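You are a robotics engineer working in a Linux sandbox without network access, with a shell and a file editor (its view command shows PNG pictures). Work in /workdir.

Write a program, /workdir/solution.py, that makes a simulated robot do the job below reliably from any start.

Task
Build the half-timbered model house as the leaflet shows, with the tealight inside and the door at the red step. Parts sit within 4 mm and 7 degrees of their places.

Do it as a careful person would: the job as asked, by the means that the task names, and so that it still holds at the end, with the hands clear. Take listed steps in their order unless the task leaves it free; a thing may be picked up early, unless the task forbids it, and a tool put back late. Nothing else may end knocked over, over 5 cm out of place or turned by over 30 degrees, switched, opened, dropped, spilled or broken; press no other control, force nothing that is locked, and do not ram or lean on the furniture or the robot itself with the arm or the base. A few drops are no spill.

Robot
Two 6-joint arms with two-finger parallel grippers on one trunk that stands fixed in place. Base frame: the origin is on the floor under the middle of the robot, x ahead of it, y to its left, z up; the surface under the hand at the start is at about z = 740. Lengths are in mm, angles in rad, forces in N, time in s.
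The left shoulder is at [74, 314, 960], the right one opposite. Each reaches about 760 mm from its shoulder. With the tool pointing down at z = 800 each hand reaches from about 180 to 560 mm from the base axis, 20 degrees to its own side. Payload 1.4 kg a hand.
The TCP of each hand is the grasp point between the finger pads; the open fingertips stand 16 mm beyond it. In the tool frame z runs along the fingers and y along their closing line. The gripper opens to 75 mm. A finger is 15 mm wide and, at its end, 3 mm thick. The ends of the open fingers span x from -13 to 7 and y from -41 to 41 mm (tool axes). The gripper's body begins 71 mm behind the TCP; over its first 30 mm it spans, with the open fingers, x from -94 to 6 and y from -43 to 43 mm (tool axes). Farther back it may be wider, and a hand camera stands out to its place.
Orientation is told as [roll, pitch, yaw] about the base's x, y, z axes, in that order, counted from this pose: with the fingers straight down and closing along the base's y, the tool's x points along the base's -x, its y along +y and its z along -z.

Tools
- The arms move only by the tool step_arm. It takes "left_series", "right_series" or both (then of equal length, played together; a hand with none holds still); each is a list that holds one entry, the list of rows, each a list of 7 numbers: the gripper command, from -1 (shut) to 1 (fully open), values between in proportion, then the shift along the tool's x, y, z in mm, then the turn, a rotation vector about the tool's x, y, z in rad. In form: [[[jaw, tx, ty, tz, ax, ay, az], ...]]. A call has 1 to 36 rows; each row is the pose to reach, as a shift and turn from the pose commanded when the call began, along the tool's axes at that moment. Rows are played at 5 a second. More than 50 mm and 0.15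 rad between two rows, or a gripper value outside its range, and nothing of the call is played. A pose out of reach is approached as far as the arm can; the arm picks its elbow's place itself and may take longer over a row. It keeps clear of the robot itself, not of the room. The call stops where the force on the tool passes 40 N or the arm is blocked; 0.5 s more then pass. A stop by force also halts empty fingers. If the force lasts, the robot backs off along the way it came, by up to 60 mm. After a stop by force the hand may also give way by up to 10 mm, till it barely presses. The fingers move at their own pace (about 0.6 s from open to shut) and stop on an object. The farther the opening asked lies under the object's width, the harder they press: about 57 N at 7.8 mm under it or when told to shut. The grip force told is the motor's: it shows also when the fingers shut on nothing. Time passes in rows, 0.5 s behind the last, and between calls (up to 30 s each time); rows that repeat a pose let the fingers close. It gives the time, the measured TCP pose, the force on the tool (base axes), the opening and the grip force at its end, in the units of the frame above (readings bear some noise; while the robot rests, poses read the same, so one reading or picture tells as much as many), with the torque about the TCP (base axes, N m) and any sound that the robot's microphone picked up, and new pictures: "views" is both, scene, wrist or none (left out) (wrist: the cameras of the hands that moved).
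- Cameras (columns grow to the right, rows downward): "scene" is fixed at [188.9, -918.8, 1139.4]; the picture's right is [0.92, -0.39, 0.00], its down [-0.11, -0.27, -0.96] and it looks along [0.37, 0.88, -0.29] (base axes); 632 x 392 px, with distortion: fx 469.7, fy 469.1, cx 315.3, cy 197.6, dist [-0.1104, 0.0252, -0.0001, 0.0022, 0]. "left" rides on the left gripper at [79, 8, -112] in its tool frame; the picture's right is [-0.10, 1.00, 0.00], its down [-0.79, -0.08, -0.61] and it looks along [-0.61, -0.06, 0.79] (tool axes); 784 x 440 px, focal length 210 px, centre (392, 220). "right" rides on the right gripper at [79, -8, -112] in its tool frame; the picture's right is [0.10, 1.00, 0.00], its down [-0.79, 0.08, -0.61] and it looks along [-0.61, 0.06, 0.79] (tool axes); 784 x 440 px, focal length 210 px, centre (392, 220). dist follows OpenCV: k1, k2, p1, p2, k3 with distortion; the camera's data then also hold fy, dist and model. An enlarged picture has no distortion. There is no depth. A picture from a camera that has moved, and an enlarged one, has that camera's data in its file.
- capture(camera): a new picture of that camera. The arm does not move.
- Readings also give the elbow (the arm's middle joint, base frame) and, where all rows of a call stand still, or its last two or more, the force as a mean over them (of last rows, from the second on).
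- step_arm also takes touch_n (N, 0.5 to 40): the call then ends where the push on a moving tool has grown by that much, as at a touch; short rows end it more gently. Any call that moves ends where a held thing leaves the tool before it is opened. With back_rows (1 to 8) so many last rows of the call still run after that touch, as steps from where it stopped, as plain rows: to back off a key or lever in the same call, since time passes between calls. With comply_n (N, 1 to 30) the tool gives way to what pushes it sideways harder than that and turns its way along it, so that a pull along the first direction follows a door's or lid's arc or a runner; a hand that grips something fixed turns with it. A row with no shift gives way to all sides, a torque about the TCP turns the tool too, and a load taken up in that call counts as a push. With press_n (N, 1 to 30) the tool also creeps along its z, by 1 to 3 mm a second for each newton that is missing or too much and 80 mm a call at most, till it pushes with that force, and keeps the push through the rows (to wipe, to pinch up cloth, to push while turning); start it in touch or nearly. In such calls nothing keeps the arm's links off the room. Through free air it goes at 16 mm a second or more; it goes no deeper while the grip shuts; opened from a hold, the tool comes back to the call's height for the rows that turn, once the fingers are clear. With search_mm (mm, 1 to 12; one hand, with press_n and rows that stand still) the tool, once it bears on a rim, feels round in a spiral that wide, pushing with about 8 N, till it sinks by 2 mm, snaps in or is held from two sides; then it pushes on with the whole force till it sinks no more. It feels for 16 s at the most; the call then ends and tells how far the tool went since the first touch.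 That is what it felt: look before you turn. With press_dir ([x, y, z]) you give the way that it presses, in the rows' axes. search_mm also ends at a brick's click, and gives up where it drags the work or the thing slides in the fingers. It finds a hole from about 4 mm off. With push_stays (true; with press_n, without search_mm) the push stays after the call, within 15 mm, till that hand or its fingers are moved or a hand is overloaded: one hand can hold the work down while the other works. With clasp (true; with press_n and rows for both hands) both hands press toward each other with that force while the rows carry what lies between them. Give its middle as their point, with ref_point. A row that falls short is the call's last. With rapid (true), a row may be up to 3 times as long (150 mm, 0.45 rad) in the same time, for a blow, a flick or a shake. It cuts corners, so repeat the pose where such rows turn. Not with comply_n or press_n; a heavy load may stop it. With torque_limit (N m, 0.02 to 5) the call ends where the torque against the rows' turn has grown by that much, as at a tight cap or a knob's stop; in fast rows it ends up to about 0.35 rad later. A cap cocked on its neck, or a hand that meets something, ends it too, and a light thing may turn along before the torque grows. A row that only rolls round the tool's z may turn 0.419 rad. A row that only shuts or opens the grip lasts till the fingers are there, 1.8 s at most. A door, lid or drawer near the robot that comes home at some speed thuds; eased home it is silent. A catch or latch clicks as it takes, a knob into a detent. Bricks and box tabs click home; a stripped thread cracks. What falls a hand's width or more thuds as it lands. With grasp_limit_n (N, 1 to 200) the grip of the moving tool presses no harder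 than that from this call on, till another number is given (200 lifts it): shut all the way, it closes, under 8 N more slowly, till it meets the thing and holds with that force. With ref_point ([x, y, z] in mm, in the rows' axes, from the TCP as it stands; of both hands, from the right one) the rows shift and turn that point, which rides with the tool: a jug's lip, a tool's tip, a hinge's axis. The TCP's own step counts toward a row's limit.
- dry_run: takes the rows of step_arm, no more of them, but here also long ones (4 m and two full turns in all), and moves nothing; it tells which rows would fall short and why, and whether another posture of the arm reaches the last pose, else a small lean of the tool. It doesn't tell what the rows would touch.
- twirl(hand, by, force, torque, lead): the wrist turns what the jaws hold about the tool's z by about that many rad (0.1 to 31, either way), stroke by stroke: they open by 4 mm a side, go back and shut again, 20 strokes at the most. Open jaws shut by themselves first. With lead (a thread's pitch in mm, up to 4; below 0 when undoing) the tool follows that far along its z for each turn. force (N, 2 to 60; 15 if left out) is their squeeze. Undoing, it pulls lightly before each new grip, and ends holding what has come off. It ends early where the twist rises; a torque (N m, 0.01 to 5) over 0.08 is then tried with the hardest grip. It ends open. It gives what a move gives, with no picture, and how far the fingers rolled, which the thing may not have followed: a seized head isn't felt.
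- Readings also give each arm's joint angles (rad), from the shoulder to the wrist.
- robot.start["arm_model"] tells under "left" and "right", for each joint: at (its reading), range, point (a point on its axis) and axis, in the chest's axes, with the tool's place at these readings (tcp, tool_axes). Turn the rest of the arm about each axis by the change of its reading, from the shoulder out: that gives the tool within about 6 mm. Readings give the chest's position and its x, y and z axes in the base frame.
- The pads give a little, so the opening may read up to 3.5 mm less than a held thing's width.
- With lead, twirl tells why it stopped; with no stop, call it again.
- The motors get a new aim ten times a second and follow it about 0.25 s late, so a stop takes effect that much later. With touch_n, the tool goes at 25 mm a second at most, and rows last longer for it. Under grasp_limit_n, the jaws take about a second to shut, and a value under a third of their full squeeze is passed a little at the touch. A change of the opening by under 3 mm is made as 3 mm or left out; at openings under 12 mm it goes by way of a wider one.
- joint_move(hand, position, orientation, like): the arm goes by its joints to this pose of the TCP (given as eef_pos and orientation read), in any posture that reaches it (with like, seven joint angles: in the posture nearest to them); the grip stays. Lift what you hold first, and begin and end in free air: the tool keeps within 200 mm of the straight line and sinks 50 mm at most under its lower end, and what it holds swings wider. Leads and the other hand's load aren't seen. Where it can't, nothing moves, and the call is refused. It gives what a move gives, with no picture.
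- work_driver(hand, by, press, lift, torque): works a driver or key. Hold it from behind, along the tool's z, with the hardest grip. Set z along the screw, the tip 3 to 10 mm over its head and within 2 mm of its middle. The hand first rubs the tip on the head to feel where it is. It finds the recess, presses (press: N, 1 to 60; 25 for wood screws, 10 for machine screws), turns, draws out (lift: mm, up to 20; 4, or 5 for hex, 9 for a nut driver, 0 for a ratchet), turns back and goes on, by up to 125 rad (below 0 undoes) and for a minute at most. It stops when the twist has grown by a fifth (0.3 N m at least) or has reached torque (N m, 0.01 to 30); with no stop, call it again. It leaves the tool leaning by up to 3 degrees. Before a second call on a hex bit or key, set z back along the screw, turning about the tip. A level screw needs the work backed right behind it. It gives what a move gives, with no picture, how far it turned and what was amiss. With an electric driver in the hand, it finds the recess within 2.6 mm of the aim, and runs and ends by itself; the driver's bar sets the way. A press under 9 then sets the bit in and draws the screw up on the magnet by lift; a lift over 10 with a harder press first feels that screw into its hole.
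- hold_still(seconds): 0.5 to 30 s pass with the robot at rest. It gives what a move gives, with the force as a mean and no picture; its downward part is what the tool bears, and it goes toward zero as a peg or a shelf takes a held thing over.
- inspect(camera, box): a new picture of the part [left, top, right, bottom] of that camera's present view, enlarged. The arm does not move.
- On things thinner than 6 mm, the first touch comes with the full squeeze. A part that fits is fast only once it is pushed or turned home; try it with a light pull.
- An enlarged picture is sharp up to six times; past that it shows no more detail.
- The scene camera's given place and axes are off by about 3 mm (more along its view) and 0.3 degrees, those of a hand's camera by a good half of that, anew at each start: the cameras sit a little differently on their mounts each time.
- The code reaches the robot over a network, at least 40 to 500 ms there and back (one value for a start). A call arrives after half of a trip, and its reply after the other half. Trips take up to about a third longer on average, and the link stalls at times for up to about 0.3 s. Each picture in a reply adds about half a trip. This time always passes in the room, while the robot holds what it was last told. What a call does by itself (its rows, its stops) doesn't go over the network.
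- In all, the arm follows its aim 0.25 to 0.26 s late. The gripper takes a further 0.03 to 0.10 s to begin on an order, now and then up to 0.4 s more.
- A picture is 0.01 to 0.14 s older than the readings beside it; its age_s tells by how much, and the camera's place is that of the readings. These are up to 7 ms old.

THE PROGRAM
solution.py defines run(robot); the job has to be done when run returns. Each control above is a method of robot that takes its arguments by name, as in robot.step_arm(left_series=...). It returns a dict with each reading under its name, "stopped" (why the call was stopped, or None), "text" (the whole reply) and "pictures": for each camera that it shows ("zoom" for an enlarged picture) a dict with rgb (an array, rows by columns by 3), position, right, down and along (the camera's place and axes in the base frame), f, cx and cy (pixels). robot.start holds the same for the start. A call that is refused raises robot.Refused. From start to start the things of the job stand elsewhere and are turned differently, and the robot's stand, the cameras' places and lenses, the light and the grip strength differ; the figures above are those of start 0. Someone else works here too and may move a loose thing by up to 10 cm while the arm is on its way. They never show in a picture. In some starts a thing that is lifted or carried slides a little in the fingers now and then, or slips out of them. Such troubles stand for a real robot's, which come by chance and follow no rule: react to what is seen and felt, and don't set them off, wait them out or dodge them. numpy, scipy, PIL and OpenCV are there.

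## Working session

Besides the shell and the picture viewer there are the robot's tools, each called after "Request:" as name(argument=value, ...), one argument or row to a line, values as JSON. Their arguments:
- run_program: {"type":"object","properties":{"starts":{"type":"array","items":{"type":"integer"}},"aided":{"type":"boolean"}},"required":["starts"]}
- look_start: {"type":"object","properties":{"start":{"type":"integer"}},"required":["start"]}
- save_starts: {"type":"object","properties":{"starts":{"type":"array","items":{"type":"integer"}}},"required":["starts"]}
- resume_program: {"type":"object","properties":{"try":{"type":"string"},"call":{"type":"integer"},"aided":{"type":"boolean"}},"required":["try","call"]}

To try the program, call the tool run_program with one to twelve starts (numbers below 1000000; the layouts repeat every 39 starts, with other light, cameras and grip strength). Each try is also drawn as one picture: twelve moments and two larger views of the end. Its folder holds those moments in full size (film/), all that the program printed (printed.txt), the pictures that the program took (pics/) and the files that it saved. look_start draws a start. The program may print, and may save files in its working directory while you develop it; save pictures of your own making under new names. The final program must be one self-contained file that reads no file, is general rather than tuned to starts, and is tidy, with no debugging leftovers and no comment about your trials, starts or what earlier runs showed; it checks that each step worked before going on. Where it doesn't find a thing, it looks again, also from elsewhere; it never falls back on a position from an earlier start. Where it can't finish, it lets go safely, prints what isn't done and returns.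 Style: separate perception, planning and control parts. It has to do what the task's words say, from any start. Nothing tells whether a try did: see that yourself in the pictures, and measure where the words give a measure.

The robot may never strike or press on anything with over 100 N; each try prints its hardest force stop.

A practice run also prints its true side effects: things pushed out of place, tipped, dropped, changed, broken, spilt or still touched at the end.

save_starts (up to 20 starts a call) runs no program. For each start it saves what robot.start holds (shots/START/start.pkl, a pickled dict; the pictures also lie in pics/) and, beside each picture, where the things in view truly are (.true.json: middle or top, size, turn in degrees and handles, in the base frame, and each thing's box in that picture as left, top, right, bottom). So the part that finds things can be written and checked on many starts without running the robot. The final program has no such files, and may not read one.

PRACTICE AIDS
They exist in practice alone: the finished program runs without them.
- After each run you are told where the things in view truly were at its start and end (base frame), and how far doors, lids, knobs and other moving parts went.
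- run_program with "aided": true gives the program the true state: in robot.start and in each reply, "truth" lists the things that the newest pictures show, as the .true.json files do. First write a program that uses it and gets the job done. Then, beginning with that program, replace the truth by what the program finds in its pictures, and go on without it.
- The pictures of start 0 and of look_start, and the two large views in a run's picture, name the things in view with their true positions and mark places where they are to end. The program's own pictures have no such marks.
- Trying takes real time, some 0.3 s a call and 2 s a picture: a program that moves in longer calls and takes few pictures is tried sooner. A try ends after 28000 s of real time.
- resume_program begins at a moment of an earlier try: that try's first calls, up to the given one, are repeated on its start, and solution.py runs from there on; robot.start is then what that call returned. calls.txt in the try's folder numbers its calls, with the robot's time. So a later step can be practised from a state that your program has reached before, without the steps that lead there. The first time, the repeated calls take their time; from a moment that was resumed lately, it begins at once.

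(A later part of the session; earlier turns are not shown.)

Request:
run_program(
  starts=[43,65,70,71,80,81,84,85,86,52,59,74],
  aided=true,
)

```text
start 43: the program ran to its end; ended at 1373 s after 718 calls; force stops 0; side effects: none; picture: runs/019_start43/film.png
truly, at the start (base frame, mm): house plinth middle [459.0, -28.0, 754.0], turned -86.0 degrees; electric tealight middle [637.0, 145.0, 756.0], turned -167.0 degrees; corner post middle [305.0, 341.0, 803.0], turned -9.0 degrees; corner post middle [356.0, 333.0, 803.0], turned -99.0 degrees; corner post middle [407.0, 326.0, 803.0], turned -9.0 degrees; corner post middle [297.0, 290.0, 803.0], turned -99.0 degrees; wall post middle [348.0, 282.0, 797.0], turned -9.0 degrees; wall post middle [399.0, 274.0, 797.0], turned -99.0 degrees; door panel middle [475.0, 254.0, 783.0], turned -89.0 degrees; window panel middle [476.0, 146.0, 783.0], turned -89.0 degrees; plaster panel middle [521.0, 254.0, 783.0], turned -89.0 degrees; plaster panel middle [522.0, 146.0, 783.0], turned -89.0 degrees; brick panel middle [567.0, 255.0, 783.0], turned -89.0 degrees; brick panel middle [568.0, 147.0, 783.0], turned -89.0 degrees; timber frame middle [483.0, -271.0, 747.0], turned -72.0 degrees; house gable middle [314.0, -503.0, 777.0], turned -26.0 degrees
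truly, at the end (base frame, mm): house plinth middle [320.0, 55.0, 754.0], turned -91.0 degrees; electric tealight middle [320.0, 54.0, 780.0], turned 53.0 degrees; corner post middle [274.0, -19.0, 810.0], turned -1.0 degrees; corner post middle [367.0, 129.0, 810.0], turned 179.0 degrees; corner post middle [364.0, -21.0, 810.0], turned 89.0 degrees; corner post middle [277.0, 131.0, 810.0], turned -90.0 degrees; wall post middle [366.0, 54.0, 804.0], turned 89.0 degrees; wall post middle [276.0, 56.0, 804.0], turned -91.0 degrees; door panel middle [277.0, 93.0, 803.0], turned -91.0 degrees; window panel middle [275.0, 19.0, 803.0], turned -91.0 degrees; plaster panel middle [366.0, 92.0, 803.0], turned -91.0 degrees; plaster panel middle [366.0, 17.0, 803.0], turned -91.0 degrees; brick panel middle [322.0, 130.0, 803.0], turned -1.0 degrees; brick panel middle [319.0, -20.0, 803.0], turned -1.0 degrees; timber frame middle [320.0, 55.0, 849.0], turned -91.0 degrees; house gable middle [322.0, 130.0, 894.0], turned 89.0 degrees
built 20 t 1373 pics 263 cpu 312 1016s timber frame isn't where it was. | 1234s roof half isn't where it was. | 1373s The house is built.

start 65: the program ran to its end; ended at 2812 s after 1374 calls; force stops 0; side effects: none; picture: runs/019_start65/film.png
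truly, at the start (base frame, mm): house plinth middle [509.0, -26.0, 754.0], turned -92.0 degrees; electric tealight middle [675.0, 189.0, 756.0], turned -20.0 degrees; corner post middle [367.0, 390.0, 803.0], turned 2.0 degrees; corner post middle [419.0, 392.0, 803.0], turned -88.0 degrees; corner post middle [471.0, 394.0, 803.0], turned 2.0 degrees; corner post middle [369.0, 338.0, 803.0], turned -88.0 degrees; wall post middle [421.0, 340.0, 797.0], turned 2.0 degrees; wall post middle [473.0, 342.0, 797.0], turned -88.0 degrees; door panel middle [489.0, 254.0, 783.0], turned -90.0 degrees; window panel middle [489.0, 146.0, 783.0], turned -90.0 degrees; plaster panel middle [535.0, 254.0, 783.0], turned -90.0 degrees; plaster panel middle [535.0, 146.0, 783.0], turned -90.0 degrees; brick panel middle [581.0, 254.0, 783.0], turned -90.0 degrees; brick panel middle [581.0, 146.0, 783.0], turned -90.0 degrees; timber frame middle [401.0, -208.0, 747.0], turned -178.0 degrees; house gable middle [543.0, -348.0, 777.0], turned -174.0 degrees
truly, at the end (base frame, mm): house plinth middle [327.0, 43.0, 754.0], turned -167.0 degrees; corner post middle [243.0, 70.0, 810.0], turned -77.0 degrees; corner post middle [410.0, 16.0, 810.0], turned 104.0 degrees; corner post middle [203.0, -29.0, 758.0], turned -167.0 degrees; corner post middle [389.0, 104.0, 810.0], turned -166.0 degrees; wall post middle [316.0, 87.0, 804.0], turned 13.0 degrees; wall post middle [337.0, -1.0, 804.0], turned -167.0 degrees; door panel middle [352.0, 95.0, 803.0], turned 13.0 degrees; window panel middle [279.0, 78.0, 803.0], turned 13.0 degrees; plaster panel middle [300.0, -9.0, 803.0], turned 13.0 degrees; plaster panel middle [373.0, 8.0, 803.0], turned 13.0 degrees; brick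 panel middle [253.0, 25.0, 803.0], turned -77.0 degrees; timber frame middle [326.0, 43.0, 849.0], turned -167.0 degrees; house gable middle [252.0, 26.0, 894.0], turned 13.0 degrees; house gable middle [399.0, 61.0, 894.0], turned 13.0 degrees; ridge beam middle [327.0, 44.0, 936.0], turned -167.0 degrees
built 20 t 2812 pics 397 cpu 342 l doesn't go into its place. | 1785s plaster panel doesn't go into its place. | 1867s plaster panel doesn't go into its place. | 2079s brick panel stands 7.2 mm and 0 degrees off. | 2155s left arm can't reach that far. | 2683s roof half isn't where it was. | 2735s roof half has shifted in the fingers. | 2812s The house is built.

start 70: the program ran to its end; ended at 1500 s after 807 calls; force stops 1, the hardest at 40 N; side effects: none; picture: runs/019_start70/film.png
truly, at the start (base frame, mm): house plinth middle [459.0, -16.0, 754.0], turned 0.0 degrees; electric tealight middle [730.0, 42.0, 756.0], turned -119.0 degrees; corner post middle [383.0, 408.0, 803.0], turned 3.0 degrees; corner post middle [435.0, 411.0, 803.0], turned -87.0 degrees; corner post middle [487.0, 414.0, 803.0], turned 3.0 degrees; corner post middle [386.0, 356.0, 803.0], turned -87.0 degrees; wall post middle [438.0, 359.0, 797.0], turned 3.0 degrees; wall post middle [490.0, 362.0, 797.0], turned -87.0 degrees; door panel middle [421.0, 265.0, 783.0], turned -93.0 degrees; window panel middle [416.0, 157.0, 783.0], turned -93.0 degrees; plaster panel middle [467.0, 262.0, 783.0], turned -93.0 degrees; plaster panel middle [462.0, 154.0, 783.0], turned -93.0 degrees; brick panel middle [513.0, 260.0, 783.0], turned -93.0 degrees; brick panel middle [507.0, 152.0, 783.0], turned -93.0 degrees; timber frame middle [473.0, -205.0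, 747.0], turned -151.0 degrees; house gable middle [402.0, -404.0, 777.0], turned -46.0 degrees
truly, at the end (base frame, mm): house plinth middle [340.0, -44.0, 754.0], turned 0.0 degrees; corner post middle [266.0, -89.0, 810.0], turned 1.0 degrees; corner post middle [416.0, -89.0, 810.0], turned 91.0 degrees; corner post middle [265.0, 1.0, 810.0], turned -90.0 degrees; corner post middle [416.0, 1.0, 810.0], turned -179.0 degrees; wall post middle [340.0, 1.0, 804.0], turned 0.0 degrees; wall post middle [341.0, -89.0, 804.0], turned 180.0 degrees; door panel middle [303.0, -90.0, 803.0], turned 0.0 degrees; window panel middle [378.0, -89.0, 803.0], turned 0.0 degrees; plaster panel middle [303.0, 0.0, 803.0], turned -1.0 degrees; plaster panel middle [377.0, 1.0, 803.0], turned 0.0 degrees; brick panel middle [416.0, -45.0, 803.0], turned -90.0 degrees; timber frame middle [341.0, -44.0, 849.0], turned 0.0 degrees; house gable middle [266.0, -45.0, 894.0], turned 0.0 degrees; house gable middle [416.0, -45.0, 894.0], turned 0.0 degrees; ridge beam middle [340.0, -45.0, 936.0], turned 180.0 degrees
built 20 t 1500 pics 292 cpu 280 1118s right arm stopped: stopped in row 5 (right hand): the held thing left the tool; the commanded pose is now the measured one. | 1127s timber frame isn't where it was. | 1500s The house is built.

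start 71: the program ran to its end; ended at 670 s after 272 calls; force stops 0; side effects: none; picture: runs/019_start71/film.png
truly, at the start (base frame, mm): house plinth middle [573.0, -100.0, 754.0], turned -88.0 degrees; electric tealight middle [761.0, -46.0, 756.0], turned 86.0 degrees; corner post middle [437.0, 398.0, 803.0], turned -5.0 degrees; corner post middle [489.0, 394.0, 803.0], turned -95.0 degrees; corner post middle [540.0, 389.0, 803.0], turned -5.0 degrees; corner post middle [432.0, 346.0, 803.0], turned -95.0 degrees; wall post middle [484.0, 342.0, 797.0], turned -5.0 degrees; wall post middle [536.0, 337.0, 797.0], turned -95.0 degrees; door panel middle [457.0, 197.0, 783.0], turned -84.0 degrees; window panel middle [469.0, 89.0, 783.0], turned -84.0 degrees; plaster panel middle [503.0, 201.0, 783.0], turned -84.0 degrees; plaster panel middle [515.0, 94.0, 783.0], turned -84.0 degrees; brick panel middle [549.0, 206.0, 783.0], turned -84.0 degrees; brick panel middle [560.0, 99.0, 783.0], turned -84.0 degrees; timber frame middle [380.0, -74.0, 747.0], turned -84.0 degrees; house gable middle [720.0, -488.0, 777.0], turned 13.0 degrees
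truly, at the end (base frame, mm): house plinth middle [331.0, 24.0, 754.0], turned -85.0 degrees; electric tealight middle [761.0, -46.0, 756.0], turned 86.0 degrees; corner post middle [437.0, 398.0, 803.0], turned -5.0 degrees; corner post middle [489.0, 394.0, 803.0], turned -95.0 degrees; corner post middle [540.0, 389.0, 803.0], turned -5.0 degrees; corner post middle [432.0, 346.0, 803.0], turned -95.0 degrees; wall post middle [484.0, 342.0, 797.0], turned -5.0 degrees; wall post middle [536.0, 337.0, 797.0], turned -95.0 degrees; door panel middle [457.0, 197.0, 783.0], turned -84.0 degrees; window panel middle [469.0, 89.0, 783.0], turned -84.0 degrees; plaster panel middle [503.0, 201.0, 783.0], turned -84.0 degrees; plaster panel middle [515.0, 94.0, 783.0], turned -84.0 degrees; brick panel middle [549.0, 206.0, 783.0], turned -84.0 degrees; brick panel middle [560.0, 99.0, 783.0], turned -84.0 degrees; timber frame middle [388.0, -566.0, 747.0], turned 176.0 degrees; house gable middle [720.0, -488.0, 777.0], turned 13.0 degrees
built 0 t 670 pics 70 cpu 220 e tealight in. | 637s Setback: there is no way to build the tealight in. | 670s Not built in: tealight, corner post, corner post, corner post, corner post, wall post, wall post, plaster panel, plaster panel, brick panel, brick panel, window panel, door panel, timber frame, gable, gable, ridge beam, roof half, roof half, chimney.

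start 80: the program ran to its end; ended at 1260 s after 701 calls; force stops 0; side effects: none; picture: runs/019_start80/film.png
truly, at the start (base frame, mm): house plinth middle [451.0, 59.0, 754.0], turned -31.0 degrees; electric tealight middle [651.0, 208.0, 756.0], turned -125.0 degrees; corner post middle [443.0, 518.0, 803.0], turned -3.0 degrees; corner post middle [495.0, 515.0, 803.0], turned -93.0 degrees; corner post middle [547.0, 513.0, 803.0], turned -3.0 degrees; corner post middle [440.0, 466.0, 803.0], turned -93.0 degrees; wall post middle [492.0, 463.0, 797.0], turned -3.0 degrees; wall post middle [544.0, 461.0, 797.0], turned -93.0 degrees; door panel middle [455.0, 362.0, 783.0], turned -86.0 degrees; window panel middle [462.0, 254.0, 783.0], turned -86.0 degrees; plaster panel middle [501.0, 365.0, 783.0], turned -86.0 degrees; plaster panel middle [508.0, 257.0, 783.0], turned -86.0 degrees; brick panel middle [547.0, 368.0, 783.0], turned -86.0 degrees; brick panel middle [554.0, 260.0, 783.0], turned -86.0 degrees; timber frame middle [477.0, -200.0, 747.0], turned -126.0 degrees; house gable middle [435.0, -397.0, 777.0], turned -106.0 degrees
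truly, at the end (base frame, mm): house plinth middle [395.0, 86.0, 754.0], turned -23.0 degrees; corner post middle [482.0, 98.0, 810.0], turned 157.0 degrees; corner post middle [344.0, 157.0, 810.0], turned -113.0 degrees; corner post middle [308.0, 74.0, 810.0], turned -23.0 degrees; corner post middle [447.0, 15.0, 810.0], turned 67.0 degrees; wall post middle [378.0, 44.0, 804.0], turned 158.0 degrees; wall post middle [412.0, 127.0, 804.0], turned -23.0 degrees; door panel middle [343.0, 59.0, 803.0], turned 156.0 degrees; window panel middle [413.0, 29.0, 803.0], turned -23.0 degrees; plaster panel middle [378.0, 141.0, 803.0], turned 156.0 degrees; plaster panel middle [447.0, 112.0, 803.0], turned -23.0 degrees; brick panel middle [326.0, 116.0, 803.0], turned 67.0 degrees; timber frame middle [394.0, 86.0, 849.0], turned -23.0 degrees; house gable middle [465.0, 57.0, 894.0], turned -23.0 degrees; house gable middle [326.0, 116.0, 894.0], turned -23.0 degrees; ridge beam middle [396.0, 86.0, 936.0], turned 157.0 degrees
built 20 t 1260 pics 263 cpu 235 904s right arm can't reach that far. | 954s gable has shifted in the fingers. | 1009s ridge beam isn't where it was. | 1012s ridge beam isn't where it was. | 1030s plinth isn't where it was. | 1062s ridge beam stands 6.1 mm and 8 degrees off. | 1260s The house is built.

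start 81: the program ran to its end; ended at 1335 s after 724 calls; force stops 0; side effects: none; picture: runs/019_start81/film.png
truly, at the start (base frame, mm): house plinth middle [420.0, 5.0, 754.0], turned -84.0 degrees; electric tealight middle [670.0, 74.0, 756.0], turned -133.0 degrees; corner post middle [281.0, 412.0, 803.0], turned -16.0 degrees; corner post middle [331.0, 398.0, 803.0], turned -106.0 degrees; corner post middle [381.0, 384.0, 803.0], turned -16.0 degrees; corner post middle [267.0, 362.0, 803.0], turned -106.0 degrees; wall post middle [317.0, 348.0, 797.0], turned -16.0 degrees; wall post middle [367.0, 334.0, 797.0], turned -106.0 degrees; door panel middle [454.0, 294.0, 783.0], turned -92.0 degrees; window panel middle [451.0, 186.0, 783.0], turned -92.0 degrees; plaster panel middle [500.0, 293.0, 783.0], turned -92.0 degrees; plaster panel middle [497.0, 185.0, 783.0], turned -92.0 degrees; brick panel middle [546.0, 291.0, 783.0], turned -92.0 degrees; brick panel middle [543.0, 183.0, 783.0], turned -92.0 degrees; timber frame middle [418.0, -215.0, 747.0], turned 33.0 degrees; house gable middle [391.0, -388.0, 777.0], turned -44.0 degrees
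truly, at the end (base frame, mm): house plinth middle [342.0, 42.0, 754.0], turned -74.0 degrees; electric tealight middle [343.0, 42.0, 780.0], turned 148.0 degrees; corner post middle [320.0, -42.0, 810.0], turned 16.0 degrees; corner post middle [407.0, -18.0, 810.0], turned 106.0 degrees; corner post middle [279.0, 102.0, 810.0], turned -74.0 degrees; corner post middle [365.0, 126.0, 810.0], turned -161.0 degrees; wall post middle [299.0, 29.0, 804.0], turned -74.0 degrees; wall post middle [386.0, 54.0, 804.0], turned -74.0 degrees; door panel middle [289.0, 65.0, 803.0], turned 106.0 degrees; window panel middle [309.0, -6.0, 803.0], turned -73.0 degrees; plaster panel middle [376.0, 90.0, 803.0], turned 106.0 degrees; plaster panel middle [396.0, 19.0, 803.0], turned -73.0 degrees; brick panel middle [322.0, 114.0, 803.0], turned -165.0 degrees; brick panel middle [364.0, -30.0, 803.0], turned 16.0 degrees; timber frame middle [342.0, 42.0, 849.0], turned 106.0 degrees; house gable middle [322.0, 114.0, 894.0], turned -74.0 degrees
built 20 t 1335 pics 267 cpu 242 stopped in row 5 (right hand): the held thing left the tool; the commanded pose is now the measured one. | 939s gable doesn't show in the hand. | 950s gable doesn't show in the hand. | 960s gable doesn't show in the hand. | 979s gable stands elsewhere now. | 1136s roof half has shifted in the fingers. | 1335s The house is built.

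start 84: the program ran to its end; ended at 1331 s after 641 calls; force stops 0; side effects: none; picture: runs/019_start84/film.png
truly, at the start (base frame, mm): house plinth middle [436.0, 19.0, 754.0], turned -95.0 degrees; electric tealight middle [681.0, 3.0, 756.0], turned -149.0 degrees; corner post middle [323.0, 472.0, 803.0], turned -4.0 degrees; corner post middle [375.0, 469.0, 803.0], turned -94.0 degrees; corner post middle [426.0, 465.0, 803.0], turned -4.0 degrees; corner post middle [319.0, 421.0, 803.0], turned -94.0 degrees; wall post middle [371.0, 417.0, 797.0], turned -4.0 degrees; wall post middle [423.0, 413.0, 797.0], turned -94.0 degrees; door panel middle [430.0, 317.0, 783.0], turned -88.0 degrees; window panel middle [434.0, 209.0, 783.0], turned -88.0 degrees; plaster panel middle [476.0, 318.0, 783.0], turned -88.0 degrees; plaster panel middle [480.0, 211.0, 783.0], turned -88.0 degrees; brick panel middle [522.0, 320.0, 783.0], turned -88.0 degrees; brick panel middle [526.0, 212.0, 783.0], turned -88.0 degrees; timber frame middle [306.0, -185.0, 747.0], turned 8.0 degrees; house gable middle [358.0, -367.0, 777.0], turned 25.0 degrees
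truly, at the end (base frame, mm): house plinth middle [328.0, 43.0, 754.0], turned -75.0 degrees; electric tealight middle [329.0, 44.0, 780.0], turned -73.0 degrees; corner post middle [305.0, -41.0, 810.0], turned 15.0 degrees; corner post middle [391.0, -17.0, 810.0], turned 105.0 degrees; corner post middle [265.0, 104.0, 810.0], turned -75.0 degrees; corner post middle [352.0, 127.0, 810.0], turned -162.0 degrees; wall post middle [372.0, 55.0, 804.0], turned -75.0 degrees; wall post middle [285.0, 31.0, 804.0], turned -75.0 degrees; door panel middle [275.0, 67.0, 803.0], turned -75.0 degrees; window panel middle [296.0, -6.0, 803.0], turned -74.0 degrees; plaster panel middle [382.0, 19.0, 803.0], turned -75.0 degrees; brick panel middle [308.0, 115.0, 803.0], turned -165.0 degrees; brick panel middle [348.0, -29.0, 803.0], turned 16.0 degrees; timber frame middle [328.0, 44.0, 849.0], turned -75.0 degrees; house gable middle [348.0, -29.0, 894.0], turned 105.0 degrees; house gable middle [309.0, 115.0, 894.0], turned 105.0 degrees
built 20 t 1330 pics 224 cpu 208 1330s The house is built.

start 85: the program ran to its end; ended at 1314 s after 677 calls; force stops 0; side effects: none; picture: runs/019_start85/film.png
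truly, at the start (base frame, mm): house plinth middle [436.0, -87.0, 754.0], turned 26.0 degrees; electric tealight middle [668.0, -28.0, 756.0], turned 111.0 degrees; corner post middle [348.0, 378.0, 803.0], turned -9.0 degrees; corner post middle [400.0, 370.0, 803.0], turned -99.0 degrees; corner post middle [451.0, 362.0, 803.0], turned -9.0 degrees; corner post middle [340.0, 327.0, 803.0], turned -99.0 degrees; wall post middle [391.0, 319.0, 797.0], turned -9.0 degrees; wall post middle [442.0, 310.0, 797.0], turned -99.0 degrees; door panel middle [465.0, 202.0, 783.0], turned -93.0 degrees; window panel middle [459.0, 94.0, 783.0], turned -93.0 degrees; plaster panel middle [511.0, 199.0, 783.0], turned -93.0 degrees; plaster panel middle [505.0, 92.0, 783.0], turned -93.0 degrees; brick panel middle [557.0, 197.0, 783.0], turned -93.0 degrees; brick panel middle [551.0, 89.0, 783.0], turned -93.0 degrees; timber frame middle [317.0, -319.0, 747.0], turned 60.0 degrees; house gable middle [619.0, -368.0, 777.0], turned 9.0 degrees
truly, at the end (base frame, mm): house plinth middle [348.0, -97.0, 754.0], turned -1.0 degrees; corner post middle [274.0, -51.0, 810.0], turned -91.0 degrees; corner post middle [423.0, -143.0, 810.0], turned 89.0 degrees; corner post middle [273.0, -141.0, 810.0], turned 0.0 degrees; corner post middle [424.0, -52.0, 810.0], turned 179.0 degrees; wall post middle [348.0, -52.0, 804.0], turned -1.0 degrees; wall post middle [347.0, -142.0, 804.0], turned 180.0 degrees; door panel middle [310.0, -142.0, 803.0], turned -1.0 degrees; window panel middle [385.0, -142.0, 803.0], turned 179.0 degrees; plaster panel middle [311.0, -52.0, 803.0], turned -1.0 degrees; plaster panel middle [386.0, -53.0, 803.0], turned 0.0 degrees; brick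 panel middle [273.0, -96.0, 803.0], turned -91.0 degrees; brick panel middle [423.0, -97.0, 803.0], turned -91.0 degrees; timber frame middle [349.0, -97.0, 849.0], turned 180.0 degrees; house gable middle [423.0, -98.0, 894.0], turned 179.0 degrees; house gable middle [274.0, -96.0, 894.0], turned 179.0 degrees
built 20 t 1314 pics 239 cpu 221 1132s right arm can't reach that far. | 1135s right arm can't reach that far. | 1314s The house is built.

start 86: the program ran to its end; ended at 523 s after 255 calls; force stops 0; side effects: none; picture: runs/019_start86/film.png
truly, at the start (base frame, mm): house plinth middle [379.0, -22.0, 754.0], turned 16.0 degrees; electric tealight middle [646.0, -2.0, 756.0], turned 65.0 degrees; corner post middle [421.0, 437.0, 803.0], turned -15.0 degrees; corner post middle [472.0, 424.0, 803.0], turned -105.0 degrees; corner post middle [522.0, 410.0, 803.0], turned -15.0 degrees; corner post middle [408.0, 387.0, 803.0], turned -105.0 degrees; wall post middle [458.0, 373.0, 797.0], turned -15.0 degrees; wall post middle [508.0, 360.0, 797.0], turned -105.0 degrees; door panel middle [424.0, 259.0, 783.0], turned -85.0 degrees; window panel middle [434.0, 152.0, 783.0], turned -85.0 degrees; plaster panel middle [470.0, 264.0, 783.0], turned -85.0 degrees; plaster panel middle [480.0, 156.0, 783.0], turned -85.0 degrees; brick panel middle [516.0, 268.0, 783.0], turned -85.0 degrees; brick panel middle [525.0, 160.0, 783.0], turned -85.0 degrees; timber frame middle [364.0, -269.0, 747.0], turned -158.0 degrees; house gable middle [368.0, -398.0, 777.0], turned -101.0 degrees
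truly, at the end (base frame, mm): house plinth middle [332.0, -45.0, 754.0], turned 3.0 degrees; electric tealight middle [332.0, -45.0, 780.0], turned 18.0 degrees; corner post middle [260.0, -93.0, 810.0], turned 2.0 degrees; corner post middle [409.0, -86.0, 810.0], turned 92.0 degrees; corner post middle [405.0, 4.0, 810.0], turned -178.0 degrees; corner post middle [255.0, -3.0, 810.0], turned -87.0 degrees; wall post middle [330.0, 0.0, 804.0], turned 3.0 degrees; wall post middle [334.0, -89.0, 804.0], turned -177.0 degrees; door panel middle [424.0, 259.0, 783.0], turned -85.0 degrees; window panel middle [431.0, 152.0, 783.0], turned -85.0 degrees; plaster panel middle [292.0, -2.0, 803.0], turned 2.0 degrees; plaster panel middle [451.0, 162.0, 792.0], turned -85.0 degrees; brick panel middle [515.0, 268.0, 783.0], turned -85.0 degrees; brick panel middle [525.0, 160.0, 783.0], turned -85.0 degrees; timber frame middle [364.0, -269.0, 747.0], turned -158.0 degrees; house gable middle [368.0, -398.0, 777.0], turned -101.0 degrees
built 8 t 523 pics 93 cpu 154 here is no way to build the plaster panel in. | 490s Setback: there is no way to build the plaster panel in. | 490s Setback: there is no way to build the plaster panel in. | 523s Not built in: plaster panel, brick panel, brick panel, window panel, door panel, timber frame, gable, gable, ridge beam, roof half, roof half, chimney.

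start 52: the program ran to its end; ended at 1157 s after 579 calls; force stops 0; side effects: none; picture: runs/019_start52/film.png
truly, at the start (base frame, mm): house plinth middle [353.0, 4.0, 754.0], turned -161.0 degrees; electric tealight middle [590.0, 133.0, 756.0], turned -118.0 degrees; corner post middle [371.0, 490.0, 803.0], turned 14.0 degrees; corner post middle [421.0, 503.0, 803.0], turned -76.0 degrees; corner post middle [472.0, 516.0, 803.0], turned 14.0 degrees; corner post middle [384.0, 440.0, 803.0], turned -76.0 degrees; wall post middle [434.0, 453.0, 797.0], turned 14.0 degrees; wall post middle [485.0, 465.0, 797.0], turned -76.0 degrees; door panel middle [426.0, 307.0, 783.0], turned -93.0 degrees; window panel middle [421.0, 199.0, 783.0], turned -93.0 degrees; plaster panel middle [472.0, 304.0, 783.0], turned -93.0 degrees; plaster panel middle [467.0, 196.0, 783.0], turned -93.0 degrees; brick panel middle [518.0, 302.0, 783.0], turned -93.0 degrees; brick panel middle [513.0, 194.0, 783.0], turned -93.0 degrees; timber frame middle [407.0, -225.0, 747.0], turned 168.0 degrees; house gable middle [664.0, -317.0, 777.0], turned -165.0 degrees
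truly, at the end (base frame, mm): house plinth middle [357.0, -9.0, 754.0], turned -166.0 degrees; electric tealight middle [357.0, -9.0, 780.0], turned -170.0 degrees; corner post middle [295.0, -70.0, 810.0], turned 15.0 degrees; corner post middle [440.0, -34.0, 810.0], turned 105.0 degrees; corner post middle [273.0, 17.0, 810.0], turned -76.0 degrees; corner post middle [419.0, 53.0, 810.0], turned -166.0 degrees; wall post middle [346.0, 35.0, 804.0], turned -167.0 degrees; wall post middle [367.0, -52.0, 804.0], turned -167.0 degrees; door panel middle [382.0, 43.0, 803.0], turned -166.0 degrees; window panel middle [310.0, 26.0, 803.0], turned 13.0 degrees; plaster panel middle [403.0, -44.0, 803.0], turned -167.0 degrees; plaster panel middle [331.0, -62.0, 803.0], turned 14.0 degrees; brick panel middle [284.0, -27.0, 803.0], turned 104.0 degrees; brick panel middle [429.0, 9.0, 803.0], turned -76.0 degrees; timber frame middle [356.0, -9.0, 849.0], turned -166.0 degrees; house gable middle [430.0, 9.0, 894.0], turned 14.0 degrees
built 20 t 1157 pics 213 cpu 187 798s timber frame isn't where it was. | 1157s The house is built.

start 59: the program ran to its end; ended at 1462 s after 715 calls; force stops 0; side effects: none; picture: runs/019_start59/film.png
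truly, at the start (base frame, mm): house plinth middle [501.0, -80.0, 754.0], turned -92.0 degrees; electric tealight middle [643.0, -66.0, 756.0], turned 4.0 degrees; corner post middle [401.0, 366.0, 803.0], turned 20.0 degrees; corner post middle [450.0, 384.0, 803.0], turned -70.0 degrees; corner post middle [499.0, 401.0, 803.0], turned 20.0 degrees; corner post middle [419.0, 317.0, 803.0], turned -70.0 degrees; wall post middle [468.0, 335.0, 797.0], turned 20.0 degrees; wall post middle [517.0, 353.0, 797.0], turned -70.0 degrees; door panel middle [496.0, 199.0, 783.0], turned -82.0 degrees; window panel middle [511.0, 92.0, 783.0], turned -82.0 degrees; plaster panel middle [541.0, 205.0, 783.0], turned -82.0 degrees; plaster panel middle [557.0, 98.0, 783.0], turned -82.0 degrees; brick panel middle [587.0, 212.0, 783.0], turned -82.0 degrees; brick panel middle [602.0, 105.0, 783.0], turned -82.0 degrees; timber frame middle [360.0, -278.0, 747.0], turned -167.0 degrees; house gable middle [487.0, -429.0, 777.0], turned -100.0 degrees
truly, at the end (base frame, mm): house plinth middle [380.0, 46.0, 754.0], turned -72.0 degrees; electric tealight middle [379.0, 47.0, 780.0], turned 14.0 degrees; corner post middle [360.0, -39.0, 810.0], turned 18.0 degrees; corner post middle [445.0, -11.0, 810.0], turned 108.0 degrees; corner post middle [314.0, 104.0, 810.0], turned -72.0 degrees; corner post middle [400.0, 131.0, 810.0], turned -162.0 degrees; wall post middle [423.0, 60.0, 804.0], turned 108.0 degrees; wall post middle [337.0, 32.0, 804.0], turned -73.0 degrees; door panel middle [326.0, 68.0, 803.0], turned -72.0 degrees; window panel middle [349.0, -3.0, 803.0], turned -72.0 degrees; plaster panel middle [434.0, 24.0, 803.0], turned -73.0 degrees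; brick panel middle [403.0, -25.0, 803.0], turned 18.0 degrees; timber frame middle [381.0, 46.0, 849.0], turned -72.0 degrees; house gable middle [403.0, -24.0, 894.0], turned -72.0 degrees; house gable middle [357.0, 118.0, 894.0], turned 108.0 degrees; ridge beam middle [381.0, 48.0, 936.0], turned 108.0 degrees
built 18 t 1462 pics 233 cpu 439 back: there is no way to build the roof half in. | 1428s Setback: there is no way to build the roof half in. | 1428s Setback: there is no way to build the roof half in. | 1428s Setback: there is no way to build the roof half in. | 1428s Setback: there is no way to build the roof half in. | 1462s Not built in: roof half, chimney.

start 74: the program ran to its end; ended at 1463 s after 659 calls; force stops 0; side effects: none; picture: runs/019_start74/film.png
truly, at the start (base frame, mm): house plinth middle [427.0, 26.0, 754.0], turned -18.0 degrees; electric tealight middle [649.0, 195.0, 756.0], turned 51.0 degrees; corner post middle [401.0, 480.0, 803.0], turned 3.0 degrees; corner post middle [453.0, 483.0, 803.0], turned -87.0 degrees; corner post middle [505.0, 486.0, 803.0], turned 3.0 degrees; corner post middle [404.0, 429.0, 803.0], turned -87.0 degrees; wall post middle [456.0, 431.0, 797.0], turned 3.0 degrees; wall post middle [508.0, 434.0, 797.0], turned -87.0 degrees; door panel middle [415.0, 300.0, 783.0], turned -80.0 degrees; window panel middle [433.0, 194.0, 783.0], turned -80.0 degrees; plaster panel middle [460.0, 308.0, 783.0], turned -80.0 degrees; plaster panel middle [478.0, 201.0, 783.0], turned -80.0 degrees; brick panel middle [505.0, 315.0, 783.0], turned -80.0 degrees; brick panel middle [524.0, 209.0, 783.0], turned -80.0 degrees; timber frame middle [374.0, -182.0, 747.0],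 turned 162.0 degrees; house gable middle [361.0, -451.0, 777.0], turned -75.0 degrees
truly, at the end (base frame, mm): house plinth middle [360.0, 32.0, 754.0], turned -6.0 degrees; corner post middle [291.0, 85.0, 810.0], turned -96.0 degrees; corner post middle [430.0, -21.0, 810.0], turned 84.0 degrees; corner post middle [281.0, -5.0, 810.0], turned -6.0 degrees; corner post middle [440.0, 69.0, 810.0], turned 174.0 degrees; wall post middle [365.0, 77.0, 804.0], turned 174.0 degrees; wall post middle [356.0, -13.0, 804.0], turned 174.0 degrees; door panel middle [319.0, -8.0, 803.0], turned -6.0 degrees; window panel middle [393.0, -17.0, 803.0], turned -6.0 degrees; plaster panel middle [328.0, 80.0, 803.0], turned -7.0 degrees; plaster panel middle [402.0, 73.0, 803.0], turned -6.0 degrees; brick panel middle [287.0, 40.0, 803.0], turned -96.0 degrees; brick panel middle [436.0, 24.0, 803.0], turned -96.0 degrees; timber frame middle [360.0, 32.0, 849.0], turned 174.0 degrees; house gable middle [435.0, 24.0, 894.0], turned -6.0 degrees; house gable middle [286.0, 41.0, 894.0], turned -6.0 degrees
built 20 t 1463 pics 229 cpu 198 1195s roof half isn't where it was. | 1274s roof half has shifted in the fingers. | 1463s The house is built.
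```

```bash
cd /workdir; cat dev/seg.sh; grep -E "SHOVE|TAKE|SET|PRINT|SEARCH|FOUND|STOPPED|SOUND|DONE" runs/019_start65/trace.txt | cut -c1-150 | sed -n 1,110p
```

```text
#!/bin/bash
# dev/seg.sh RUN_start from to [pattern to drop]
awk -v a=$2 -v b=$3 '{n=substr($2,2)+0; if(n>=a&&n<=b)print}' /workdir/runs/$1/trace.txt | grep -v -E "${4:-view|fit }" | cut -c8-150 | sed -E 's/ +/ /g;s/-0\.0/0.0/g'
  12.2 c10  TAKE timber frame right (400,-210,740 y2) cost 0.1 lean 0 slack 0 grip [0.0 0.0 11.5] cpu 16
  42.5 c18  SET timber frame (354,-285,740 y-154) cost 0.1 lean 0 REST
  59.2 c26  DONE timber frame [-1.3 0.3 0.0][0.0 0.0 0.1]
  59.2 c26  TAKE ridge beam right (331,-28,746 y-44) cost 0.1 lean 0 slack 0 grip [0.0 0.0 12.0] cpu 25
  86.5 c35  SET ridge beam (433,-540,746 y90) cost 0.1 lean 0 REST
 105.0 c43  DONE ridge beam [-1.4 -0.5 0.0][0.0 0.0 -0.2]
 105.0 c43  SHOVE plinth right (503,-26,740 y-92) -> (419,-36,740 y-97) lean 20
 136.9 c56  STOPPED stopped in row 4 (right hand): the arm was blocked (hand on something outside); the commanded pose is now the measured one
 140.8 c60  SHOVED (464,-30,740 y-95) off [44 6] 2
 140.8 c60  SHOVE plinth right (464,-30,740 y-95) -> (411,-26,740 y-116) lean 0
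 174.6 c76  SHOVED (418,-27,740 y-111) off [7 -1] 5
 174.6 c76  SHOVE plinth right (418,-27,740 y-111) -> (369,-9,740 y-132) lean 0
 206.1 c92  SHOVED (371,-11,740 y-128) off [3 -2] 4
 206.1 c92  SHOVE plinth right (371,-11,740 y-128) -> (329,20,740 y-149) lean 0
 239.3 c108 SHOVED (331,15,741 y-144) off [2 -6] 5
 239.3 c108 SHOVE plinth left (331,15,741 y-144) -> (348,-3,740 y-154) lean 0
 278.7 c125 SHOVED (346,0,741 y-151) off [-2 4] 3
 278.7 c125 SHOVE plinth left (346,0,741 y-151) -> (320,46,741 y-172) lean 0
 313.5 c140 SHOVED (318,43,740 y-167) off [-2 -3] 5
 313.5 c140 SHOVE tealight left (669,188,740 y74) -> (670,210,740 y74) lean 36
 354.6 c156 SHOVED (670,205,740 y74) off [0 -5] -0
 354.6 c156 TAKE tealight left (670,205,740 y74) cost 2.1 lean 50 slack 0 grip [0.0 0.0 19.0] cpu 91
 369.4 c163 SET tealight (318,43,764 y43) cost 1.1 lean 50 
 398.8 c180 DONE tealight [-0.4 -0.5 -0.1][0.0 -0.0 0.0]
 398.8 c180 TAKE corner post left (360,389,757 y2) cost 0.1 lean 0 slack 0 grip [0.0 0.0 60.0] cpu 97
 422.8 c189 SET corner post (233,70,764 y-77) cost 0.2 lean 0 
 447.9 c204 DONE corner post [0.2 -0.2 -0.2][-0.1 -0.2 -0.2]
 447.9 c204 TAKE corner post left (360,338,757 y-88) cost 0.1 lean 0 slack 0 grip [0.0 0.0 60.0] cpu 102
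 464.0 c211 SET corner post (380,104,764 y-167) cost 0.2 lean 0 
 489.0 c226 DONE corner post [0.1 -0.1 -0.0][0.1 -0.1 -0.0]
 489.0 c226 TAKE corner post left (462,395,757 y2) cost 0.1 lean 0 slack 0 grip [0.0 0.0 60.0] cpu 108
 504.5 c233 SET corner post (255,-18,765 y13) cost 0.2 lean 0 
 531.2 c248 DONE corner post [-0.1 0.1 -0.1][-0.0 0.2 -0.0]
 531.2 c248 TAKE corner post left (411,393,757 y-88) cost 0.1 lean 0 slack 0 grip [0.0 0.0 60.0] cpu 114
 547.3 c255 SET corner post (401,16,764 y103) cost 0.2 lean 0 
 576.6 c271 DONE corner post [0.3 -0.4 -0.1][0.2 0.1 -0.1]
 576.6 c271 TAKE wall post left (464,343,756 y-88) cost 0.2 lean 0 slack 0 grip [0.0 0.0 60.0] cpu 119
 591.6 c278 SET wall post (329,-1,764 y-167) cost 0.2 lean 0 
 619.1 c294 DONE wall post [-0.1 -0.3 0.1][-0.0 -0.2 -0.4]
 619.1 c294 TAKE wall post left (412,342,756 y2) cost 0.1 lean 0 slack 0 grip [0.0 0.0 60.0] cpu 124
 635.8 c302 SET wall post (309,87,764 y13) cost 0.2 lean 0 
 662.6 c318 DONE wall post [0.2 0.4 0.2][-0.0 0.1 -0.7]
 662.6 c318 TAKE plaster panel left (528,148,744 y-90) cost 0.3 lean 20 slack 0 grip [0.0 0.0 62.0] cpu 129
 680.0 c326 SET plaster panel (293,-9,764 y13) cost 0.3 lean 20 
1074.0 c515 PRINT Setback: the plaster panel doesn't go into its place.
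1074.0 c515 SET plaster panel (294,-9,764 y13) cost 1.4 lean 13 
1427.1 c688 PRINT Setback: the plaster panel doesn't go into its place.
1427.1 c688 SET plaster panel (294,-9,764 y13) cost 1.7 lean 13 
1785.2 c865 PRINT Setback: the plaster panel doesn't go into its place.
1785.2 c865 SET plaster panel (529,147,744 y-90) cost 0.2 lean 15 REST
1866.7 c901 PRINT Setback: the plaster panel doesn't go into its place.
1866.7 c901 SET plaster panel (518,462,740 y17) cost 0.1 lean 22 REST
1886.2 c908 DONE plaster panel [4.1 -1.9 0.0][0.0 0.0 0.1]
1886.2 c908 TAKE plaster panel left (530,255,744 y-90) cost 0.3 lean 20 slack 0 grip [0.0 0.0 62.0] cpu 218
1902.6 c916 SET plaster panel (294,-9,764 y13) cost 0.3 lean 20 
1947.4 c941 DONE plaster panel [0.2 1.4 0.1][0.9 -0.1 -0.3]
1947.4 c941 TAKE plaster panel left (522,461,740 y17) cost 0.2 lean 20 slack 0 grip [0.0 0.0 62.0] cpu 225
1965.9 c949 SET plaster panel (367,8,764 y13) cost 0.2 lean 19 
2010.8 c974 DONE plaster panel [0.9 0.7 0.1][0.8 -0.1 -0.0]
2010.8 c974 TAKE brick panel left (575,255,744 y-90) cost 1.1 lean 20 slack 3 grip [0.0 0.0 62.0] cpu 233
2028.2 c981 SET brick panel (247,26,764 y-77) cost 0.1 lean 20 
2078.8 c1007PRINT Setback: the brick panel stands 7.2 mm and 0 degrees off.
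2078.8 c1007TAKE brick panel left (249,19,764 y-77) cost 0.4 lean 20 slack 0 grip [0.0 0.0 62.0] cpu 242
2098.8 c1015SET brick panel (247,26,764 y-77) cost 0.1 lean 20 
2145.0 c1041DONE brick panel [0.1 0.5 -0.0][0.4 -0.2 -0.4]
2145.0 c1041TAKE brick panel left (576,148,744 y-89) cost 1.3 lean 30 slack 0 grip [0.0 0.0 62.0] cpu 250
2154.8 c1044PRINT Setback: the left arm can't reach that far.
2154.8 c1044TAKE brick panel left (581,148,744 y-89) cost 1.4 lean 30 slack 3 grip [0.0 0.0 62.0] cpu 251
2166.8 c1051SET brick panel (393,62,764 y-77) cost 0.6 lean 30 
2263.2 c1106DONE brick panel [-0.5 0.1 0.0][-0.3 -0.2 -1.5]
2263.2 c1106TAKE window panel left (488,146,744 y-89) cost 0.3 lean 20 slack 0 grip [0.0 0.0 62.0] cpu 269
2277.0 c1113SET window panel (272,78,764 y13) cost 0.3 lean 20 
2322.9 c1138DONE window panel [-0.2 0.0 0.1][-0.0 0.0 -0.3]
2322.9 c1138TAKE door panel left (484,252,743 y-88) cost 0.3 lean 20 slack 0 grip [0.0 0.0 62.0] cpu 277
2339.1 c1145SET door panel (345,94,764 y13) cost 0.3 lean 20 
2389.7 c1173DONE door panel [-0.1 0.6 -0.1][0.9 -0.1 0.3]
2389.7 c1173TAKE timber frame right (356,-285,740 y-154) cost 0.1 lean 10 slack 0 grip [0.0 0.0 11.5] cpu 287
2409.0 c1181SET timber frame (319,43,842 y13) cost 0.1 lean 10 
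2442.6 c1198DONE timber frame [-0.1 0.1 0.0][0.1 -0.0 0.1]
2442.6 c1198TAKE gable right (537,-346,740 y6) cost 0.2 lean 10 slack 0 grip [0.0 0.0 50.0] cpu 293
2468.2 c1207SET gable (247,26,858 y-167) cost 0.1 lean 10 
2499.0 c1223DONE gable [0.2 -0.1 0.1][-0.0 -0.1 -0.4]
2499.0 c1223TAKE gable right (367,-467,740 y1) cost 0.3 lean 20 slack 0 grip [0.0 0.0 50.0] cpu 301
2522.3 c1232SET gable (393,60,857 y-167) cost 0.4 lean 20 
2555.4 c1248DONE gable [-0.5 -1.0 0.0][-0.1 -0.1 -0.3]
2555.4 c1248TAKE ridge beam right (434,-541,746 y90) cost 0.3 lean 20 slack 0 grip [0.0 0.0 12.0] cpu 307
2579.3 c1257SET ridge beam (320,43,923 y-166) cost 0.1 lean 20 
2606.0 c1271DONE ridge beam [-0.5 -0.7 0.2][-0.5 -0.0 0.3]
2606.0 c1271TAKE roof half right (624,-259,745 y-89) cost 0.4 lean 20 slack 0 grip [0.0 -4.7 16.5] cpu 314
2621.9 c1278SET roof half (329,4,899 y13) cost 1.0 lean 65 
2657.6 c1296DONE roof half [1.3 1.3 -0.6][0.2 -0.2 -0.5]
2657.6 c1296TAKE roof half left (718,306,745 y-172) cost 8.5 lean 50 slack 45 grip [0.0 -4.7 21.0] cpu 324
2682.8 c1306PRINT Setback: the roof half isn't where it was.
2682.8 c1306SEARCH roof half (719,306,745 y-172)
2682.8 c1308FOUND roof half (745,303,745 y-148) up [0.0 -0.0 1.0]
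2682.8 c1308TAKE roof half left (745,303,745 y-148) cost 6.4 lean 55 slack 30 grip [0.0 -4.7 19.0] cpu 327
2695.7 c1315SET roof half (506,516,745 y3) cost 1.3 lean 55 REST
2711.3 c1322DONE roof half [8.5 -0.3 0.0][0.0 0.0 -0.4]
2711.3 c1322TAKE roof half left (515,516,745 y3) cost 0.3 lean 0 slack 0 grip [0.0 -4.7 16.5] cpu 328
2725.4 c1330SET roof half (310,82,899 y-166) cost 0.3 lean 45 
2735.2 c1335PRINT Setback: the roof half has shifted in the fingers.
2735.2 c1335SET roof half (311,82,899 y-166) cost 0.2 lean 45 
2765.3 c1351DONE roof half [-0.3 -0.6 0.8][0.3 -0.6 -0.3]
2765.3 c1351TAKE chimney right (553,-457,740 y177) cost 0.2 lean 20 slack 0 grip [0.0 0.0 31.0] cpu 338
2784.2 c1359SET chimney (320,43,945 y-166) cost 0.3 lean 20 
2806.9 c1373DONE chimney [-1.1 -0.8 -0.0][0.2 0.2 0.3]
2812.1 c1374PRINT The house is built.
```

```bash
cd /workdir && dev/seg.sh 019_start65 318 372 "view|fit .*wide|fit (corner|wall|plinth)" | head -n 90; ls runs/019_start65/snap | tr '\n' ' ' | cut -c600-1000
```

```text
c318 DONE wall post [0.2 0.4 0.2][0.0 0.1 -0.7]
c318 TAKE plaster panel left (528,148,744 y-90) cost 0.3 lean 20 slack 0 grip [0.0 0.0 62.0] cpu 129
c319 travel right 2 [324 -268 984] w 74.9
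c320 travel left 3 [529 151 859] w 30.4
c321 fit panel rack q0.78 n587 [0.1 1.9 0.1][0.2 -0.4 -0.1] 
c321 fit plaster panel q0.84 n302 [-0.3 0.0 0.3][-0.1 -0.3 -0.2] 
c322 glide miss [-0.6 -0.7 1.4] w 30.4
c323 fit panel rack q0.76 n585 [0.0 0.5 -0.2][0.2 -0.1 0.0] 
c323 fit plaster panel q0.74 n226 [0.1 0.0 -0.4][0.1 0.0 0.2] 
c324 settle miss [-0.2 -0.4 -0.5] [0.0 0.0 0.0] sag [0.2 0.0 -0.1]
c325 jaw 0 -> 5.0 grip 54.8
c326 glide miss [-0.4 0.3 1.1] w 5.0
c326 SET plaster panel (293,-9,764 y13) cost 0.3 lean 20 
c327 travel left 3 [293 -9 959] w 5.0
c328 fit plaster panel q0.67 n303 [1.0 0.8 -0.1][0.3 0.7 1.1] 
c329 fit plaster panel q0.85 n585 [0.9 -0.6 -1.2][0.3 -0.4 -0.8] 
c329 work [1.6 -0.3 122.6][0.3 0.6 0.2] seat [0.0 0.0] sd [0.24 0.22 0.24 0.13 0.15 0.16]
c330 settle miss [-1.2 0.7 1.7] [0.1 0.1 -0.1] sag [0.3 0.0 -0.2]
c331 fit plaster panel q0.64 n435 [-0.2 -0.3 -0.1][-0.2 0.4 -0.4] 
c332 fit plaster panel q0.90 n634 [-0.1 -0.3 0.0][0.0 -0.2 -0.1] 
c332 work [-1.6 0.6 109.9][0.1 0.3 -0.4] seat [0.0 0.0] sd [0.20 0.19 0.22 0.10 0.11 0.12]
c333 press 13 to 99.2 f0 [0.0 -0.2 98.9][0.0 0.0 0.2] aim [0.0 0.0] [0.0 0.0] w 5.0
c334 fit plaster panel q0.62 n438 [0.0 -0.2 -0.2][-0.1 0.4 -0.2] 
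c335 fit plaster panel q0.90 n635 [0.3 -0.4 -0.2][0.1 -0.4 0.0] 
c335 work [0.2 -0.2 98.1][0.0 0.0 0.1] seat [0.0 0.0] sd [0.21 0.18 0.21 0.08 0.12 0.11]
c336 press 13 to 87.2 f0 [-0.2 0.1 87.4][-0.2 -0.1 0.1] aim [0.0 0.0] [0.0 0.0] w 5.0
c337 fit plaster panel q0.62 n407 [2.5 -1.1 0.5][-0.7 -0.6 -0.7] 
c338 fit plaster panel q0.29 n628 [-1.1 0.1 0.7][-0.1 -0.1 0.2] 
c338 work [0.4 -0.3 87.6][-0.3 -0.1 -0.1] seat [0.0 0.0] sd [0.54 0.17 0.44 0.09 0.33 0.11]
c339 press 13 to 74.2 f0 [0.3 0.0 74.2][-0.2 -0.2 0.2] aim [0.0 0.0] [0.0 0.0] w 5.0
c340 press 6 to 69.2 f0.0 [-1.4 1.2 68.3][-0.1 0.2 -0.1] aim [0.0 0.0] [0.0 0.0] w 5.0
c341 press 6 to 52.3 f0.0 [-0.7 -0.4 54.5][-0.4 -0.1 0.0] aim [0.0 0.0] [0.0 0.0] w 5.0
c342 press 6 to 38.5 f0.0 [-0.2 -0.4 41.0][-0.5 0.0 0.1] aim [0.0 0.0] [0.0 0.0] w 5.0
c343 press 6 to 25.0 f0.0 [-0.1 -0.9 28.7][-0.6 -0.2 0.0] aim [0.0 0.0] [0.0 0.0] w 5.0
c344 press 6 to 12.7 f0.0 [0.6 -0.6 15.1][-0.6 -0.3 0.2] aim [0.0 0.0] [0.0 0.0] w 5.0
c345 press 6 to -0.9 f0.0 [0.2 -0.7 8.3][-0.5 -0.4 -0.1] aim [0.0 0.0] [0.0 0.0] w 5.0
c346 press 6 to -1.0 f0.0 [0.6 -1.0 8.3][-0.6 -0.3 -0.3] aim [0.0 0.0] [0.0 0.0] w 5.0
c347 press 6 to 3.3 f1.5 [0.4 -0.7 8.2][-0.5 -0.3 -0.1] aim [0.0 0.0] [0.0 0.0] w 5.0
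c348 press 6 to 3.2 f3.0 [0.3 -0.9 8.0][-0.6 -0.2 -0.3] aim [0.0 0.0] [0.0 0.0] w 5.0
c349 glide miss [0.6 -0.1 1.7] w 5.0
c350 fit plaster panel q0.59 n385 [0.0 -0.8 0.2][-0.6 -0.3 -0.4] 
c351 fit plaster panel q0.29 n637 [-0.9 0.6 0.1][-0.1 0.1 0.2] 
c351 work [0.6 -0.2 81.6][-0.3 -0.2 -0.1] seat [0.0 0.0] sd [0.81 0.18 0.83 0.10 0.54 0.13]
c352 press 13 to 74.2 f0 [0.0 0.8 71.1][-0.1 -0.1 0.2] aim [0.0 0.0] [-0.3 0.1] w 5.0
c353 press 6 to 66.1 f0.0 [-0.5 0.7 63.0][-0.1 0.1 0.0] aim [0.0 0.0] [-0.3 0.1] w 5.0
c354 press 6 to 47.0 f0.0 [-0.4 0.4 47.2][-0.6 0.0 0.1] aim [0.0 0.0] [-0.3 0.1] w 5.0
c355 press 6 to 31.2 f0.0 [-0.2 -0.4 32.0][-0.5 -0.1 0.0] aim [0.0 0.0] [-0.3 0.1] w 5.0
c356 press 6 to 16.0 f0.0 [0.4 -0.9 16.3][-0.4 -0.3 0.0] aim [0.0 0.0] [-0.3 0.1] w 5.0
c357 press 6 to 0.3 f0.0 [0.4 -1.5 8.4][-0.7 -0.5 -0.1] aim [0.0 0.0] [-0.3 0.1] w 5.0
c358 press 6 to -1.0 f0.0 [0.7 -1.4 8.1][-0.6 -0.4 0.0] aim [0.0 0.0] [-0.3 0.1] w 5.0
c359 press 6 to 3.1 f1.5 [0.3 -1.5 8.3][-0.6 -0.5 0.0] aim [0.0 0.0] [-0.3 0.1] w 5.0
c360 press 6 to 3.3 f3.0 [0.0 -1.1 7.8][-0.6 -0.2 0.0] aim [0.0 0.0] [-0.3 0.1] w 5.0
c361 glide miss [0.5 0.1 0.3] w 5.0
c362 fit plaster panel q0.62 n383 [1.5 -0.6 2.7][-0.3 -1.0 -0.5] 
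c363 fit plaster panel q0.30 n605 [-2.2 1.2 2.4][0.0 0.9 0.4] 
c363 work [2.1 0.0 82.8][-0.1 -0.7 -0.1] seat [0.0 0.0] sd [0.81 0.18 0.88 0.10 0.57 0.12]
c364 press 13 to 74.2 f0 [-1.0 0.8 72.2][0.0 -0.1 0.2] aim [0.2 -0.1] [-1.1 0.1] w 5.0
c365 press 6 to 67.2 f0.0 [-1.4 0.0 63.3][-0.4 0.1 0.1] aim [0.2 -0.1] [-1.1 0.1] w 5.0
c366 press 6 to 47.3 f0.0 [-0.2 -0.4 46.3][-0.4 -0.3 0.2] aim [0.2 -0.1] [-1.1 0.1] w 5.0
c367 press 6 to 30.3 f0.0 [0.0 -1.4 30.2][-0.7 -0.5 -0.1] aim [0.2 -0.1] [-1.1 0.1] w 5.0
c368 press 6 to 14.2 f0.0 [1.2 -1.1 14.3][-0.4 -0.7 0.2] aim [0.2 -0.1] [-1.1 0.1] w 5.0
c369 press 6 to -1.0 f0.0 [1.9 -1.3 10.1][-0.8 -0.9 -0.2] aim [0.2 -0.1] [-1.1 0.1] w 5.0
c370 press 6 to 5.1 f1.5 [2.1 -1.1 10.2][-0.6 -0.8 -0.1] aim [0.2 -0.1] [-1.1 0.1] w 5.0
c371 press 6 to 5.2 f3.0 [2.3 -1.0 10.0][-0.8 -0.8 0.1] aim [0.2 -0.1] [-1.1 0.1] w 5.0
c372 glide miss [0.1 1.0 1.6] w 5.0
pkl 0258.pkl 0259.pkl 0261.pkl 0262.pkl 0270.pkl 0271.pkl 0273.pkl 0275.pkl 0281.pkl 0282.pkl 0284.pkl 0285.pkl 0293.pkl 0294.pkl 0297.pkl 0299.pkl 0305.pkl 0306.pkl 0308.pkl 0309.pkl 0317.pkl 0318.pkl 0321.pkl 0323.pkl 0328.pkl 0329.pkl 0331.pkl 0332.pkl 0334.pkl 0335.pkl 0337.pkl 0338.pkl 0350.pkl 0351.pkl 0362.pkl 0363.pkl 0373.pkl 0374.pkl 0385.pkl 0386.pkl 0396.pkl 0397.pkl 0407.pkl 0408.pkl 0
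```

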